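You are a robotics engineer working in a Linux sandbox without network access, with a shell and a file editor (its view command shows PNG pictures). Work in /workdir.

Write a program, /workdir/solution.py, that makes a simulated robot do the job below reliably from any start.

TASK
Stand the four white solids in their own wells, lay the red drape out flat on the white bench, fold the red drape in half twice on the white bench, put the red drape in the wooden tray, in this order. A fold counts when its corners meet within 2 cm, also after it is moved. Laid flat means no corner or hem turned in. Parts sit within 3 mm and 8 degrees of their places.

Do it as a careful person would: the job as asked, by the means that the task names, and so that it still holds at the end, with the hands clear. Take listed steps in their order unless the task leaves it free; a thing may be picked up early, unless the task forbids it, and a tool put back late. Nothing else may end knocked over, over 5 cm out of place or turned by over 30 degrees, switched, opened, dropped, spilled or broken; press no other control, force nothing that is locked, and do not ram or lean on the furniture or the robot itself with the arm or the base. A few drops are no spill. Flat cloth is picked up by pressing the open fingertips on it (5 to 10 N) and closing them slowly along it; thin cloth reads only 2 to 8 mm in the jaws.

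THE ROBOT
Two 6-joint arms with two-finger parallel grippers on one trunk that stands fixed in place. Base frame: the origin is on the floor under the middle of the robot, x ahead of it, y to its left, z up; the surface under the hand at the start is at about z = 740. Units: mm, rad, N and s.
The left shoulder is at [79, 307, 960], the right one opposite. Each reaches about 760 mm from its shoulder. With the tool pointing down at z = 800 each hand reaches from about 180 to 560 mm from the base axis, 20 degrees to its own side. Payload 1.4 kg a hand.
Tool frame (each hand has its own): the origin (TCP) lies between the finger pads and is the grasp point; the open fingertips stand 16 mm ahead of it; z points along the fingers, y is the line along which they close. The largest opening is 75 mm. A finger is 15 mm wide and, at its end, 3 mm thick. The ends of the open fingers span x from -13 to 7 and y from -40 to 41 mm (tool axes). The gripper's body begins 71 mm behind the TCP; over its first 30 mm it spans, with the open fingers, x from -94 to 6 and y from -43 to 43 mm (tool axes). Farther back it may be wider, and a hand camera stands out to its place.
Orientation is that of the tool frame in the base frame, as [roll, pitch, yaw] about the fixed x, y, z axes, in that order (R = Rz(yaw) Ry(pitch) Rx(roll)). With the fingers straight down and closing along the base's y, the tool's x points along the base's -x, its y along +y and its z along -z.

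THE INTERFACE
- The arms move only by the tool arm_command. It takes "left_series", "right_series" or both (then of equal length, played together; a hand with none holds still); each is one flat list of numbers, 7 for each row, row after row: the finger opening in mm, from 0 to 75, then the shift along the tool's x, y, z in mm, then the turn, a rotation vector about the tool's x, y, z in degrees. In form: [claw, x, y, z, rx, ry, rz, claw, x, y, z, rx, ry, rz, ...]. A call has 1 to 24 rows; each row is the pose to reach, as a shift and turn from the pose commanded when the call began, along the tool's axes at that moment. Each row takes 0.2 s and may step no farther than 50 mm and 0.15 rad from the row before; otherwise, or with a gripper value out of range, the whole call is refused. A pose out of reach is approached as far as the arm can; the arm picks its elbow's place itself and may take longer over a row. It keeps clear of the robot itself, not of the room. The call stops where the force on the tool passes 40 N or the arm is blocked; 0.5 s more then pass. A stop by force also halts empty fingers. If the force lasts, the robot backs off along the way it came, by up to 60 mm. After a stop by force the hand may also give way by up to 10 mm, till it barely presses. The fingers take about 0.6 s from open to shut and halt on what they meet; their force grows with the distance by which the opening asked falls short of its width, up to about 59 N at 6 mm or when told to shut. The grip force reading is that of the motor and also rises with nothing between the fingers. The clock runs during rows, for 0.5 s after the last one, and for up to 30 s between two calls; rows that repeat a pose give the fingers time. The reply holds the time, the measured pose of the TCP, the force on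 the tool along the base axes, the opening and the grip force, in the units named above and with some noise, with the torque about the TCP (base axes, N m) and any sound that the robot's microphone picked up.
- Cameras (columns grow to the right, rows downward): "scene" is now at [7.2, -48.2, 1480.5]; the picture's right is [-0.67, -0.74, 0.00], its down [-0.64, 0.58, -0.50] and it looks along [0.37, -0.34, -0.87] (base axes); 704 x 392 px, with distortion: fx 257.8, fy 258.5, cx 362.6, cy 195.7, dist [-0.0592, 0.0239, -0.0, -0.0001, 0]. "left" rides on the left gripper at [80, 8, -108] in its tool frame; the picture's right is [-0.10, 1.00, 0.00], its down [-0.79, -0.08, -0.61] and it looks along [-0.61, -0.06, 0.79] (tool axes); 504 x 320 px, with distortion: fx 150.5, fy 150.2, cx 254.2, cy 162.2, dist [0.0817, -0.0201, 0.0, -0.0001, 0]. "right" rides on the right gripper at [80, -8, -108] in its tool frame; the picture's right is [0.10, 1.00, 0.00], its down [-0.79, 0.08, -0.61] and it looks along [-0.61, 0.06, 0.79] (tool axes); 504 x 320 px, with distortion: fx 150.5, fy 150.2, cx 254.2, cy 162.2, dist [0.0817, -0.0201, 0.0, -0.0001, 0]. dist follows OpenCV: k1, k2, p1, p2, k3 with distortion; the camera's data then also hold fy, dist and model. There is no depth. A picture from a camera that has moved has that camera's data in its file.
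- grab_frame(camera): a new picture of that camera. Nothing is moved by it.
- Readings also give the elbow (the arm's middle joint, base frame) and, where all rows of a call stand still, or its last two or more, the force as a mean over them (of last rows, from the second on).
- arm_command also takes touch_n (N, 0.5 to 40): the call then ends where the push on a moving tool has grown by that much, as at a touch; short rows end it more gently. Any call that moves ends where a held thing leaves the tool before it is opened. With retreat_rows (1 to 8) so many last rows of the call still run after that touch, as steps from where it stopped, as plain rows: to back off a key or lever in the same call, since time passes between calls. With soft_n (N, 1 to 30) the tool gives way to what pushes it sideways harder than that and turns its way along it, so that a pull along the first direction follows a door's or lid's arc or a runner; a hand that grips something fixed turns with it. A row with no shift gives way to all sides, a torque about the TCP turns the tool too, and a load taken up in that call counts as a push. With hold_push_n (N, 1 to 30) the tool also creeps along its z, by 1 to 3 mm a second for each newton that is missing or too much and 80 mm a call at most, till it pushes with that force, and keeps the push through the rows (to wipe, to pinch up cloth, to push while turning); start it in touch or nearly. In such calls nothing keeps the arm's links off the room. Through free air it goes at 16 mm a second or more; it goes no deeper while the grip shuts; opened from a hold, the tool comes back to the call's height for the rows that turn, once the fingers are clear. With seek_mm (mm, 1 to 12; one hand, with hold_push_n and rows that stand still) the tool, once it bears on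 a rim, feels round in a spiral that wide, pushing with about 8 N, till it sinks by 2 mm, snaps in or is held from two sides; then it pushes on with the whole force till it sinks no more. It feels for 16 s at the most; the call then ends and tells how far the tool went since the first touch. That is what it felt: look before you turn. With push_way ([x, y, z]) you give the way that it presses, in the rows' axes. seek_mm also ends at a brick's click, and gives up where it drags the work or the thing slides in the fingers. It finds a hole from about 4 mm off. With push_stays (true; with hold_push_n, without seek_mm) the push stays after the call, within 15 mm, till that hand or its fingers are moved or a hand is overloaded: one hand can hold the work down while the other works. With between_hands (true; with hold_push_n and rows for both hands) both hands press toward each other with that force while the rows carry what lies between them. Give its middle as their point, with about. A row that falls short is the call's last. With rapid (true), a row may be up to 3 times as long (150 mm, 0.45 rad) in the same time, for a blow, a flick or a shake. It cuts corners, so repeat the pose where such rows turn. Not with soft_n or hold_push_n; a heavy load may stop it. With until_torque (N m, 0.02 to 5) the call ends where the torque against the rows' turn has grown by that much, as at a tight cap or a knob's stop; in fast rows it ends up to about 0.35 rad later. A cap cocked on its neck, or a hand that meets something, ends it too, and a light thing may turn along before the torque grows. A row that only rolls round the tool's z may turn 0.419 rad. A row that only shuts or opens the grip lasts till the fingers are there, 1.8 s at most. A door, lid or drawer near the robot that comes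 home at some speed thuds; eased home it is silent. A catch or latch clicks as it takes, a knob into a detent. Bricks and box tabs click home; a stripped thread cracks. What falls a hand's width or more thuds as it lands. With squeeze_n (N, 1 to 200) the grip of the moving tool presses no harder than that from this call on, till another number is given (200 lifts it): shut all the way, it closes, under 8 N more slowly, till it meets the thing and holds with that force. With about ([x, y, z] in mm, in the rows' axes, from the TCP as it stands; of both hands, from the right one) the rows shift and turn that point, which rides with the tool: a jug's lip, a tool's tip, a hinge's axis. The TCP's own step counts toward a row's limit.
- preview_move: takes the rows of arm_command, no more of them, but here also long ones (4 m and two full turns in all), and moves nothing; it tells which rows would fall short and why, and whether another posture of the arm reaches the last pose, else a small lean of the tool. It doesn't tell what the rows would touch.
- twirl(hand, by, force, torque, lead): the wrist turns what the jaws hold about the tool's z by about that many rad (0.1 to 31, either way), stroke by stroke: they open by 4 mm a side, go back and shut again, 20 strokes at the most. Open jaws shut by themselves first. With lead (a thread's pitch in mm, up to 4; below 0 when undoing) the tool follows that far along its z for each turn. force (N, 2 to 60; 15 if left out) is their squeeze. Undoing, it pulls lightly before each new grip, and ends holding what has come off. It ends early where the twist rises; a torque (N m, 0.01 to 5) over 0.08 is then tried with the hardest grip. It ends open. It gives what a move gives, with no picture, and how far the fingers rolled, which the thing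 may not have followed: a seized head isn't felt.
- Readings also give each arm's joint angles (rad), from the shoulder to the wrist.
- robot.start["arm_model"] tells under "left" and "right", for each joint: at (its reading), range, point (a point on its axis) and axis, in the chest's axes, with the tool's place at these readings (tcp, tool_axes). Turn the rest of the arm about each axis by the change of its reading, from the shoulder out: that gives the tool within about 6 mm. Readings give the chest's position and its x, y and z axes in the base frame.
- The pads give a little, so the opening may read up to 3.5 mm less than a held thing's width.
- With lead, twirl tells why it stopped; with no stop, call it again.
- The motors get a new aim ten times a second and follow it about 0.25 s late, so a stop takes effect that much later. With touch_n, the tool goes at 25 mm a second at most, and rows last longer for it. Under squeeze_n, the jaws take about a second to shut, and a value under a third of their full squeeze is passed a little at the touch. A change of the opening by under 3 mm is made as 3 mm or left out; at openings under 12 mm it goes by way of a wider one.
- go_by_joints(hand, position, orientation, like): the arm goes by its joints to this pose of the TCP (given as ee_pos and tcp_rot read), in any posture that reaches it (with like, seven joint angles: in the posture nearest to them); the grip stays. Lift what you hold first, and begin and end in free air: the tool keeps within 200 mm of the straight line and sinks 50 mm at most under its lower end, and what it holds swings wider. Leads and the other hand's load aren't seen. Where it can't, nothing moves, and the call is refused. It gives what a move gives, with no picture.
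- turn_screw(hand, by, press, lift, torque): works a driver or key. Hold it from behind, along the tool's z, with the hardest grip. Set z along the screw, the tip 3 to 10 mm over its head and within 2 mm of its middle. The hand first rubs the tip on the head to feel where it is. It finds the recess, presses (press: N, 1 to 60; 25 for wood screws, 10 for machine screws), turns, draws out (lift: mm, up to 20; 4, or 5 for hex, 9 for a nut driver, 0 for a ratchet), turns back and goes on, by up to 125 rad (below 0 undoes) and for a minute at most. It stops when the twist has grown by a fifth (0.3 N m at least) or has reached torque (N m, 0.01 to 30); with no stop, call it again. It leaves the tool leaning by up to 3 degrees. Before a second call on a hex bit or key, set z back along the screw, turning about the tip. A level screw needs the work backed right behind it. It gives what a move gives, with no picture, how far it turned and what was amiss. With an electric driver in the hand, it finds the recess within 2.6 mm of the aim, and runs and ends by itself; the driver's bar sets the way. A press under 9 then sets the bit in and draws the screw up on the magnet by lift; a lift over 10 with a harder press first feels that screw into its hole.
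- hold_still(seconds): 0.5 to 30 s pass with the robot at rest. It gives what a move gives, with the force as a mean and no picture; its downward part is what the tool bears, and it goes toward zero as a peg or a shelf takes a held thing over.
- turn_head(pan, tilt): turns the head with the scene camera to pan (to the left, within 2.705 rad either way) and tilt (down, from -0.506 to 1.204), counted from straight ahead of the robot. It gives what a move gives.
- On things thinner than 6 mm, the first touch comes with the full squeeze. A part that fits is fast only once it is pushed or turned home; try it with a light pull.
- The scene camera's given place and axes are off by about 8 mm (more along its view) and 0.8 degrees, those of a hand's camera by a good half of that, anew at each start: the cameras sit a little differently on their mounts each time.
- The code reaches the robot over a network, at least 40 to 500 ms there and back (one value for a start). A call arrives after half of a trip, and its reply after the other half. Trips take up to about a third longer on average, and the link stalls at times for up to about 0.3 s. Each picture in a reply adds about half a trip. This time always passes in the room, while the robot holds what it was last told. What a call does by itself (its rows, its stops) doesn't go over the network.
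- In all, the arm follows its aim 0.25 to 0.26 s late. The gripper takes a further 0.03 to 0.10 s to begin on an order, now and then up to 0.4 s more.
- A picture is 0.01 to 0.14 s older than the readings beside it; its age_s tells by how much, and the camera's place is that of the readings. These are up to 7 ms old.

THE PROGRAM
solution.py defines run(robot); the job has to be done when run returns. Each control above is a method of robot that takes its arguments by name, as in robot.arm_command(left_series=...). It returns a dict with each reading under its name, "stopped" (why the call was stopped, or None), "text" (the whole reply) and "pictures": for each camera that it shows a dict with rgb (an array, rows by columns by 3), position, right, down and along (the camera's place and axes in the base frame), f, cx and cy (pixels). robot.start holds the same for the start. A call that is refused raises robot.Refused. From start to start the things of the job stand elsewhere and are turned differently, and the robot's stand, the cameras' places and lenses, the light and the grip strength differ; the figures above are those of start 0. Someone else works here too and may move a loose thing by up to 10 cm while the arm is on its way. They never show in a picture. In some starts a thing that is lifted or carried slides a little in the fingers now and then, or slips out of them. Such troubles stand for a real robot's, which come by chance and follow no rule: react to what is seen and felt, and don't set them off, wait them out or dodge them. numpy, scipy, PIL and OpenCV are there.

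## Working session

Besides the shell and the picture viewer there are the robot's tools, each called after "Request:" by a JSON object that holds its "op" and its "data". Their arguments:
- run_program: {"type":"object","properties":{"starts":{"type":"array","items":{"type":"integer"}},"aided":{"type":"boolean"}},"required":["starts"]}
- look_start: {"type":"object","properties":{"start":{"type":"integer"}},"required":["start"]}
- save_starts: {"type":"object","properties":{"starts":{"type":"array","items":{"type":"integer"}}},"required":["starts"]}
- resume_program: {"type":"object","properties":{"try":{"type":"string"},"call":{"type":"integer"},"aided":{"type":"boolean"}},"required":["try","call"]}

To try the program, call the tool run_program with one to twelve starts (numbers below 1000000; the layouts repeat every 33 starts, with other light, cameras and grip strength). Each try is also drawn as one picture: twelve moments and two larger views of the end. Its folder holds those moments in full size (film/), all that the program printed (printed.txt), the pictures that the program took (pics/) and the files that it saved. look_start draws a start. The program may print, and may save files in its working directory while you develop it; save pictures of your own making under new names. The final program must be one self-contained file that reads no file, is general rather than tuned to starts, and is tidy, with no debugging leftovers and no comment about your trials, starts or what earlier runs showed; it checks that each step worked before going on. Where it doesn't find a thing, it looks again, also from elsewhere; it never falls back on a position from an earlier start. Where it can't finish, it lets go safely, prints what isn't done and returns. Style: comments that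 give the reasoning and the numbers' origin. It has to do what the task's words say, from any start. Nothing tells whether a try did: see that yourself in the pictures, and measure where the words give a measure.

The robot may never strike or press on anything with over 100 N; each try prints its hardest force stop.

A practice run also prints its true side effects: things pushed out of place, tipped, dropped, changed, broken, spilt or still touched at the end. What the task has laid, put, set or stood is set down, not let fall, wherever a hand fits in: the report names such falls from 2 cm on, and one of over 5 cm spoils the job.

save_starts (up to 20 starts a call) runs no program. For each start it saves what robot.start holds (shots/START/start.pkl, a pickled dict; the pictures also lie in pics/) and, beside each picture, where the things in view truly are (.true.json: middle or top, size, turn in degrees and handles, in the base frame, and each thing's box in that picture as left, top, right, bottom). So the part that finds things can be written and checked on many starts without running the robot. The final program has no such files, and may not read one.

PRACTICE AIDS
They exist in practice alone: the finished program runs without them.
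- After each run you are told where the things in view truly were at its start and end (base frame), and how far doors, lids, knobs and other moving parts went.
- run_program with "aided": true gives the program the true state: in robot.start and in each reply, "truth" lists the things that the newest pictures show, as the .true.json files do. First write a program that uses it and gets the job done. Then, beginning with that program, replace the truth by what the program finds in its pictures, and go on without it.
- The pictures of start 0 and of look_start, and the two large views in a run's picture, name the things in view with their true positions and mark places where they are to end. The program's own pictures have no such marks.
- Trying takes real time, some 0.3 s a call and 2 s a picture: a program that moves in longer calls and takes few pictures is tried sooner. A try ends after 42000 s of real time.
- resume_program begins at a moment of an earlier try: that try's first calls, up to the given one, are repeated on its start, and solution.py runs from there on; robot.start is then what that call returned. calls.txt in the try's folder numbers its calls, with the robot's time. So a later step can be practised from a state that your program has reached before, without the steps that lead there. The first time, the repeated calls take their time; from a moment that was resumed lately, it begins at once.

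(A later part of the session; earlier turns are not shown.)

Request:
{"op": "run_program", "data": {"starts": [0,12,21,22,25,26,29,8,74,80,93,82], "aided": true}}

```text
start 0: the program ran to its end; ended at 1155 s after 431 calls; force stops 0; side effects: drape tray was pushed out of place; picture: runs/166_start0/film.png
truly, at the start (base frame, mm): wooden holder middle [661.0, -84.0, 752.0], turned -14.0 degrees; white cube middle [446.0, 107.0, 770.0], turned -65.0 degrees; white cylinder middle [517.0, 72.0, 783.0], turned -159.0 degrees; white six-sided prism middle [587.0, 165.0, 779.0], turned -21.0 degrees; white ball middle [507.0, 202.0, 774.0], turned -136.0 degrees; red drape middle [317.0, -185.0, 758.0], its own corners [[366.0, -192.0, 741.0], [332.0, -60.0, 741.0], [288.0, -206.0, 748.0], [332.0, -317.0, 741.0]], 23% lying open; white bench top [450.0, -252.0, 740.0], turned 45.0 degrees; parts board middle [504.0, 144.0, 747.0], turned -136.0 degrees; wooden tray middle [86.0, -474.0, 754.0], turned -145.0 degrees
truly, at the end (base frame, mm): wooden holder middle [688.0, -6.0, 752.0], turned -15.0 degrees; white cube middle [446.0, 107.0, 770.0], turned -65.0 degrees; white cylinder middle [517.0, 72.0, 783.0], turned -159.0 degrees; white six-sided prism middle [587.0, 165.0, 779.0], turned -21.0 degrees; white ball middle [507.0, 202.0, 774.0], turned -136.0 degrees; red drape middle [376.0, -368.0, 748.0], its own corners [[499.0, -410.0, 751.0], [501.0, -409.0, 746.0], [501.0, -414.0, 746.0], [492.0, -405.0, 745.0]], 26% lying open; white bench top [450.0, -252.0, 740.0], turned 45.0 degrees; drape tray top [354.0, -372.0, 745.0], turned -155.0 degrees

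start 12: the program ran to its end; ended at 962 s after 374 calls; force stops 0; side effects: drape tray was pushed out of place; picture: runs/166_start12/film.png
truly, at the start (base frame, mm): wooden holder middle [694.0, -7.0, 752.0], turned -88.0 degrees; white cube middle [471.0, 70.0, 770.0], turned 42.0 degrees; white cylinder middle [548.0, 86.0, 783.0], turned 43.0 degrees; white six-sided prism middle [617.0, 148.0, 776.0], turned 62.0 degrees; white ball middle [525.0, 169.0, 774.0], turned -136.0 degrees; red drape middle [408.0, -255.0, 760.0], its own corners [[449.0, -245.0, 741.0], [424.0, -126.0, 741.0], [361.0, -336.0, 741.0], [458.0, -386.0, 741.0]], 25% lying open; white bench top [485.0, -287.0, 740.0], turned 45.0 degrees; wooden tray middle [138.0, -466.0, 754.0], turned -143.0 degrees; parts board middle [523.0, 111.0, 747.0], turned -136.0 degrees
truly, at the end (base frame, mm): wooden holder middle [694.0, -7.0, 752.0], turned -88.0 degrees; white cube middle [471.0, 70.0, 770.0], turned 42.0 degrees; white cylinder middle [548.0, 86.0, 783.0], turned 43.0 degrees; white six-sided prism middle [617.0, 148.0, 776.0], turned 62.0 degrees; white ball middle [525.0, 169.0, 774.0], turned -136.0 degrees; red drape middle [363.0, -369.0, 748.0], its own corners [[486.0, -415.0, 749.0], [478.0, -429.0, 750.0], [485.0, -425.0, 746.0], [484.0, -422.0, 747.0]], 26% lying open; white bench top [485.0, -287.0, 740.0], turned 45.0 degrees; drape tray top [352.0, -373.0, 745.0], turned -155.0 degrees

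start 21: the program ran to its end; ended at 1056 s after 417 calls; force stops 0; side effects: none; picture: runs/166_start21/film.png
truly, at the start (base frame, mm): wooden holder middle [526.0, 472.0, 752.0], turned -5.0 degrees; white cube middle [250.0, 425.0, 770.0], turned -76.0 degrees; white cylinder middle [328.0, 444.0, 783.0], turned -76.0 degrees; white six-sided prism middle [300.0, 514.0, 779.0], turned -121.0 degrees; white ball middle [230.0, 506.0, 774.0], turned -76.0 degrees; red drape middle [376.0, 95.0, 760.0], its own corners [[393.0, 128.0, 741.0], [284.0, 193.0, 741.0], [386.0, 21.0, 741.0], [491.0, 45.0, 741.0]], 23% lying open; white bench top [496.0, 140.0, 740.0], turned 90.0 degrees; drape tray top [385.0, -135.0, 745.0], turned -86.0 degrees; parts board middle [279.0, 475.0, 747.0], turned -76.0 degrees; wooden tray middle [385.0, -135.0, 754.0], turned -86.0 degrees
truly, at the end (base frame, mm): wooden holder middle [526.0, 472.0, 752.0], turned -5.0 degrees; white cube middle [250.0, 425.0, 770.0], turned -76.0 degrees; white cylinder middle [328.0, 444.0, 783.0], turned -76.0 degrees; white six-sided prism middle [300.0, 514.0, 779.0], turned -121.0 degrees; white ball middle [230.0, 506.0, 774.0], turned -76.0 degrees; red drape middle [342.0, -158.0, 759.0], its own corners [[505.0, -194.0, 750.0], [267.0, -110.0, 777.0], [288.0, -52.0, 765.0], [480.0, -163.0, 748.0]], 26% lying open; white bench top [496.0, 140.0, 740.0], turned 90.0 degrees; drape tray top [367.0, -160.0, 745.0], turned -61.0 degrees; parts board middle [279.0, 475.0, 747.0], turned -76.0 degrees

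start 22: the program ran to its end; ended at 886 s after 373 calls; force stops 0; side effects: drape tray was pushed out of place; picture: runs/166_start22/film.png
truly, at the start (base frame, mm): wooden holder middle [509.0, 375.0, 752.0], turned 46.0 degrees; white cube middle [259.0, 423.0, 770.0], turned -74.0 degrees; white cylinder middle [346.0, 413.0, 783.0], turned -16.0 degrees; white six-sided prism middle [315.0, 492.0, 779.0], turned 1.0 degrees; white ball middle [216.0, 537.0, 772.0], turned 27.0 degrees; red drape middle [343.0, 108.0, 761.0], its own corners [[361.0, 133.0, 741.0], [255.0, 196.0, 741.0], [350.0, 43.0, 741.0], [438.0, 59.0, 741.0]], 20% lying open; white bench top [496.0, 140.0, 740.0], turned 90.0 degrees; drape tray top [378.0, -130.0, 745.0], turned -105.0 degrees; parts board middle [286.0, 475.0, 747.0], turned -74.0 degrees; wooden tray middle [378.0, -130.0, 754.0], turned -105.0 degrees
truly, at the end (base frame, mm): wooden holder middle [509.0, 375.0, 752.0], turned 46.0 degrees; white cube middle [259.0, 423.0, 770.0], turned -74.0 degrees; white cylinder middle [346.0, 413.0, 783.0], turned -16.0 degrees; white six-sided prism middle [315.0, 492.0, 779.0], turned 1.0 degrees; white ball middle [216.0, 537.0, 772.0], turned 27.0 degrees; red drape middle [370.0, -181.0, 748.0], its own corners [[458.0, -282.0, 750.0], [460.0, -269.0, 748.0], [461.0, -280.0, 747.0], [462.0, -277.0, 746.0]], 26% lying open; white bench top [496.0, 140.0, 740.0], turned 90.0 degrees; drape tray top [353.0, -176.0, 745.0], turned -90.0 degrees; parts board middle [286.0, 475.0, 747.0], turned -74.0 degrees

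start 25: the program ran to its end; ended at 1440 s after 644 calls; force stops 0; side effects: drape tray was pushed out of place; drape is still touched; picture: runs/166_start25/film.png
truly, at the start (base frame, mm): wooden holder middle [505.0, 603.0, 752.0], turned -71.0 degrees; white cube middle [228.0, 540.0, 770.0], turned -98.0 degrees; white cylinder middle [324.0, 528.0, 783.0], turned -11.0 degrees; white six-sided prism middle [328.0, 617.0, 779.0], turned -44.0 degrees; white ball middle [239.0, 623.0, 774.0], turned -98.0 degrees; red drape middle [363.0, 263.0, 761.0], its own corners [[378.0, 292.0, 741.0], [272.0, 344.0, 741.0], [380.0, 200.0, 741.0], [453.0, 199.0, 741.0]], 22% lying open; white bench top [496.0, 240.0, 740.0], turned 90.0 degrees; drape tray top [343.0, -56.0, 745.0], turned -91.0 degrees; wooden tray middle [343.0, -56.0, 754.0], turned -91.0 degrees; parts board middle [273.0, 576.0, 747.0], turned -98.0 degrees
truly, at the end (base frame, mm): wooden holder middle [505.0, 603.0, 752.0], turned -71.0 degrees; white ball middle [239.0, 623.0, 774.0], turned -98.0 degrees; red drape middle [401.0, -97.0, 1050.0], its own corners [[425.0, -191.0, 1027.0], [415.0, -34.0, 956.0], [398.0, -108.0, 876.0], [403.0, -217.0, 922.0]], 11% lying open; white bench top [496.0, 240.0, 740.0], turned 90.0 degrees; drape tray top [309.0, 280.0, 745.0], turned -76.0 degrees

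start 26: the program ran to its end; ended at 915 s after 372 calls; force stops 0; side effects: drape tray was pushed out of place; picture: runs/166_start26/film.png
truly, at the start (base frame, mm): wooden holder middle [496.0, 465.0, 752.0], turned 37.0 degrees; white cube middle [216.0, 437.0, 770.0], turned -90.0 degrees; white cylinder middle [281.0, 382.0, 780.0], turned -80.0 degrees; white six-sided prism middle [324.0, 530.0, 779.0], turned 24.0 degrees; white ball middle [243.0, 544.0, 772.0], turned 99.0 degrees; red drape middle [384.0, 79.0, 757.0], its own corners [[408.0, 122.0, 741.0], [298.0, 198.0, 741.0], [380.0, 8.0, 743.0], [506.0, -5.0, 741.0]], 27% lying open; white bench top [496.0, 140.0, 740.0], turned 90.0 degrees; drape tray top [307.0, -171.0, 745.0], turned -89.0 degrees; parts board middle [256.0, 479.0, 747.0], turned -90.0 degrees; wooden tray middle [307.0, -171.0, 754.0], turned -89.0 degrees
truly, at the end (base frame, mm): wooden holder middle [496.0, 465.0, 752.0], turned 37.0 degrees; white cube middle [216.0, 437.0, 770.0], turned -90.0 degrees; white cylinder middle [273.0, 382.0, 780.0], turned -90.0 degrees; white six-sided prism middle [324.0, 530.0, 779.0], turned 24.0 degrees; white ball middle [243.0, 544.0, 772.0], turned 99.0 degrees; red drape middle [351.0, -68.0, 748.0], its own corners [[467.0, -137.0, 750.0], [458.0, -140.0, 749.0], [460.0, -140.0, 746.0], [483.0, -103.0, 746.0]], 28% lying open; white bench top [496.0, 140.0, 740.0], turned 90.0 degrees; drape tray top [342.0, -69.0, 745.0], turned -80.0 degrees; parts board middle [256.0, 479.0, 747.0], turned -90.0 degrees

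start 29: the program ran to its end; ended at 1159 s after 549 calls; force stops 0; side effects: drape tray was pushed out of place; picture: runs/166_start29/film.png
truly, at the start (base frame, mm): wooden holder middle [514.0, 439.0, 752.0], turned 97.0 degrees; white cube middle [220.0, 383.0, 770.0], turned -83.0 degrees; white cylinder middle [300.0, 415.0, 783.0], turned 70.0 degrees; white six-sided prism middle [287.0, 520.0, 779.0], turned 4.0 degrees; white ball middle [209.0, 504.0, 774.0], turned -93.0 degrees; red drape middle [389.0, 144.0, 763.0], its own corners [[405.0, 166.0, 740.0], [307.0, 237.0, 744.0], [390.0, 70.0, 741.0], [470.0, 76.0, 741.0]], 23% lying open; white bench top [496.0, 140.0, 740.0], turned 90.0 degrees; drape tray top [384.0, -134.0, 745.0], turned -79.0 degrees; parts board middle [247.0, 460.0, 747.0], turned -93.0 degrees; wooden tray middle [384.0, -134.0, 754.0], turned -79.0 degrees
truly, at the end (base frame, mm): wooden holder middle [514.0, 439.0, 752.0], turned 97.0 degrees; white cube middle [220.0, 383.0, 770.0], turned -83.0 degrees; white cylinder middle [300.0, 415.0, 783.0], turned 70.0 degrees; white six-sided prism middle [287.0, 520.0, 779.0], turned 4.0 degrees; white ball middle [209.0, 504.0, 774.0], turned -93.0 degrees; red drape middle [359.0, -60.0, 748.0], its own corners [[460.0, -147.0, 749.0], [449.0, -131.0, 759.0], [454.0, -154.0, 746.0], [449.0, -153.0, 748.0]], 26% lying open; white bench top [496.0, 140.0, 740.0], turned 90.0 degrees; drape tray top [348.0, -46.0, 745.0], turned -84.0 degrees; parts board middle [247.0, 460.0, 747.0], turned -93.0 degrees

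start 8: the program ran to its end; ended at 1285 s after 574 calls; force stops 0; side effects: drape tray was pushed out of place; drape is still touched; picture: runs/166_start8/film.png
truly, at the start (base frame, mm): wooden holder middle [496.0, 481.0, 752.0], turned 59.0 degrees; white cube middle [223.0, 565.0, 770.0], turned -101.0 degrees; white cylinder middle [326.0, 507.0, 783.0], turned 50.0 degrees; white six-sided prism middle [317.0, 632.0, 779.0], turned -101.0 degrees; white ball middle [239.0, 647.0, 774.0], turned -101.0 degrees; red drape middle [423.0, 198.0, 763.0], its own corners [[479.0, 216.0, 741.0], [354.0, 290.0, 741.0], [411.0, 169.0, 741.0], [533.0, 114.0, 745.0]], 20% lying open; drape tray top [358.0, -39.0, 745.0], turned -81.0 degrees; wooden tray middle [358.0, -39.0, 754.0], turned -81.0 degrees; parts board middle [270.0, 598.0, 747.0], turned -101.0 degrees
truly, at the end (base frame, mm): wooden holder middle [496.0, 481.0, 752.0], turned 59.0 degrees; white cube middle [223.0, 565.0, 770.0], turned -101.0 degrees; white cylinder middle [326.0, 507.0, 783.0], turned 50.0 degrees; white six-sided prism middle [317.0, 632.0, 779.0], turned -101.0 degrees; white ball middle [239.0, 647.0, 774.0], turned -101.0 degrees; red drape middle [508.0, 140.0, 989.0], its own corners [[522.0, 333.0, 809.0], [510.0, 258.0, 1109.0], [470.0, 9.0, 1113.0], [503.0, -9.0, 815.0]], 11% lying open; white bench top [496.0, 240.0, 740.0], turned 90.0 degrees; drape tray top [358.0, -247.0, 745.0], turned -89.0 degrees

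start 74: the program ran to its end; ended at 938 s after 410 calls; force stops 0; side effects: drape tray was pushed out of place; picture: runs/166_start74/film.png
truly, at the start (base frame, mm): wooden holder middle [496.0, 481.0, 752.0], turned 59.0 degrees; white cube middle [223.0, 565.0, 770.0], turned -101.0 degrees; white cylinder middle [326.0, 507.0, 783.0], turned 50.0 degrees; white six-sided prism middle [318.0, 632.0, 779.0], turned -101.0 degrees; white ball middle [239.0, 647.0, 774.0], turned -101.0 degrees; red drape middle [423.0, 198.0, 763.0], its own corners [[479.0, 216.0, 741.0], [354.0, 290.0, 741.0], [411.0, 168.0, 741.0], [533.0, 114.0, 745.0]], 20% lying open; white bench top [496.0, 240.0, 740.0], turned 90.0 degrees; drape tray top [358.0, -39.0, 745.0], turned -81.0 degrees; wooden tray middle [358.0, -39.0, 754.0], turned -81.0 degrees; parts board middle [270.0, 598.0, 747.0], turned -101.0 degrees
truly, at the end (base frame, mm): wooden holder middle [496.0, 481.0, 752.0], turned 59.0 degrees; white cube middle [223.0, 565.0, 770.0], turned -101.0 degrees; white cylinder middle [326.0, 507.0, 783.0], turned 50.0 degrees; white six-sided prism middle [318.0, 632.0, 779.0], turned -101.0 degrees; white ball middle [239.0, 647.0, 774.0], turned -101.0 degrees; red drape middle [353.0, -198.0, 748.0], its own corners [[424.0, -312.0, 747.0], [464.0, -272.0, 748.0], [460.0, -280.0, 747.0], [459.0, -280.0, 746.0]], 28% lying open; white bench top [496.0, 240.0, 740.0], turned 90.0 degrees; drape tray top [339.0, -193.0, 745.0], turned -85.0 degrees; parts board middle [270.0, 598.0, 747.0], turned -101.0 degrees

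start 80: the program ran to its end; ended at 1088 s after 490 calls; force stops 0; side effects: drape tray was pushed out of place; picture: runs/166_start80/film.png
truly, at the start (base frame, mm): wooden holder middle [497.0, 415.0, 752.0], turned -136.0 degrees; white cube middle [238.0, 415.0, 770.0], turned -89.0 degrees; white cylinder middle [308.0, 362.0, 780.0], turned 13.0 degrees; white six-sided prism middle [334.0, 531.0, 779.0], turned 101.0 degrees; white ball middle [236.0, 499.0, 774.0], turned -89.0 degrees; red drape middle [458.0, 135.0, 761.0], its own corners [[477.0, 160.0, 740.0], [384.0, 229.0, 741.0], [453.0, 71.0, 742.0], [552.0, 55.0, 741.0]], 21% lying open; drape tray top [330.0, -175.0, 745.0], turned -79.0 degrees; parts board middle [277.0, 458.0, 747.0], turned -89.0 degrees; wooden tray middle [330.0, -175.0, 754.0], turned -79.0 degrees
truly, at the end (base frame, mm): wooden holder middle [497.0, 415.0, 752.0], turned -136.0 degrees; white cube middle [238.0, 415.0, 770.0], turned -89.0 degrees; white cylinder middle [308.0, 362.0, 780.0], turned 13.0 degrees; white six-sided prism middle [334.0, 531.0, 779.0], turned 101.0 degrees; white ball middle [236.0, 499.0, 774.0], turned -89.0 degrees; red drape middle [355.0, -222.0, 748.0], its own corners [[474.0, -273.0, 755.0], [456.0, -264.0, 774.0], [478.0, -276.0, 748.0], [456.0, -263.0, 747.0]], 26% lying open; white bench top [496.0, 140.0, 740.0], turned 90.0 degrees; drape tray top [347.0, -224.0, 745.0], turned -65.0 degrees; parts board middle [277.0, 458.0, 747.0], turned -89.0 degrees

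start 93: the program ran to its end; ended at 1203 s after 509 calls; force stops 0; side effects: drape tray was pushed out of place; drape is still touched; picture: runs/166_start93/film.png
truly, at the start (base frame, mm): wooden holder middle [492.0, 620.0, 752.0], turned -178.0 degrees; white cube middle [268.0, 480.0, 770.0], turned -72.0 degrees; white cylinder middle [348.0, 473.0, 783.0], turned -85.0 degrees; white six-sided prism middle [323.0, 639.0, 777.0], turned -28.0 degrees; white ball middle [223.0, 642.0, 764.0], turned -3.0 degrees; red drape middle [432.0, 277.0, 756.0], its own corners [[473.0, 303.0, 741.0], [373.0, 384.0, 742.0], [419.0, 252.0, 741.0], [554.0, 204.0, 741.0]], 24% lying open; white bench top [496.0, 240.0, 740.0], turned 90.0 degrees; drape tray top [358.0, -75.0, 745.0], turned -76.0 degrees; parts board middle [293.0, 532.0, 747.0], turned -72.0 degrees; wooden tray middle [358.0, -75.0, 754.0], turned -76.0 degrees
truly, at the end (base frame, mm): wooden holder middle [492.0, 620.0, 752.0], turned -178.0 degrees; white cube middle [268.0, 480.0, 770.0], turned -72.0 degrees; white cylinder middle [348.0, 473.0, 783.0], turned -85.0 degrees; white six-sided prism middle [323.0, 639.0, 777.0], turned -28.0 degrees; white ball middle [223.0, 642.0, 764.0], turned -3.0 degrees; red drape middle [257.0, 261.0, 939.0], its own corners [[271.0, 79.0, 967.0], [293.0, 355.0, 996.0], [265.0, 359.0, 974.0], [308.0, 231.0, 756.0]], 23% lying open; white bench top [496.0, 240.0, 740.0], turned 90.0 degrees; drape tray top [328.0, -192.0, 745.0], turned -61.0 degrees; parts board middle [293.0, 532.0, 747.0], turned -72.0 degrees; wooden tray middle [328.0, -192.0, 754.0], turned -61.0 degrees

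start 82: the program ran to its end; ended at 1130 s after 486 calls; force stops 0; side effects: drape tray was pushed out of place; picture: runs/166_start82/film.png
truly, at the start (base frame, mm): wooden holder middle [631.0, -21.0, 752.0], turned 172.0 degrees; white cube middle [394.0, 101.0, 770.0], turned -137.0 degrees; white cylinder middle [422.0, 34.0, 783.0], turned -104.0 degrees; white six-sided prism middle [490.0, 91.0, 779.0], turned -134.0 degrees; white ball middle [455.0, 159.0, 774.0], turned -137.0 degrees; red drape middle [338.0, -218.0, 759.0], its own corners [[376.0, -208.0, 741.0], [336.0, -94.0, 741.0], [301.0, -280.0, 741.0], [411.0, -329.0, 744.0]], 25% lying open; white bench top [414.0, -287.0, 740.0], turned 45.0 degrees; parts board middle [452.0, 101.0, 747.0], turned -137.0 degrees; wooden tray middle [46.0, -465.0, 754.0], turned -122.0 degrees
truly, at the end (base frame, mm): wooden holder middle [657.0, 34.0, 752.0], turned 171.0 degrees; white cube middle [394.0, 101.0, 770.0], turned -137.0 degrees; white cylinder middle [422.0, 34.0, 783.0], turned -104.0 degrees; white six-sided prism middle [490.0, 91.0, 779.0], turned -134.0 degrees; white ball middle [455.0, 159.0, 774.0], turned -137.0 degrees; red drape middle [350.0, -350.0, 748.0], its own corners [[468.0, -371.0, 759.0], [475.0, -364.0, 747.0], [482.0, -382.0, 748.0], [479.0, -390.0, 746.0]], 27% lying open; white bench top [414.0, -287.0, 740.0], turned 45.0 degrees; drape tray top [353.0, -361.0, 745.0], turned -154.0 degrees
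```

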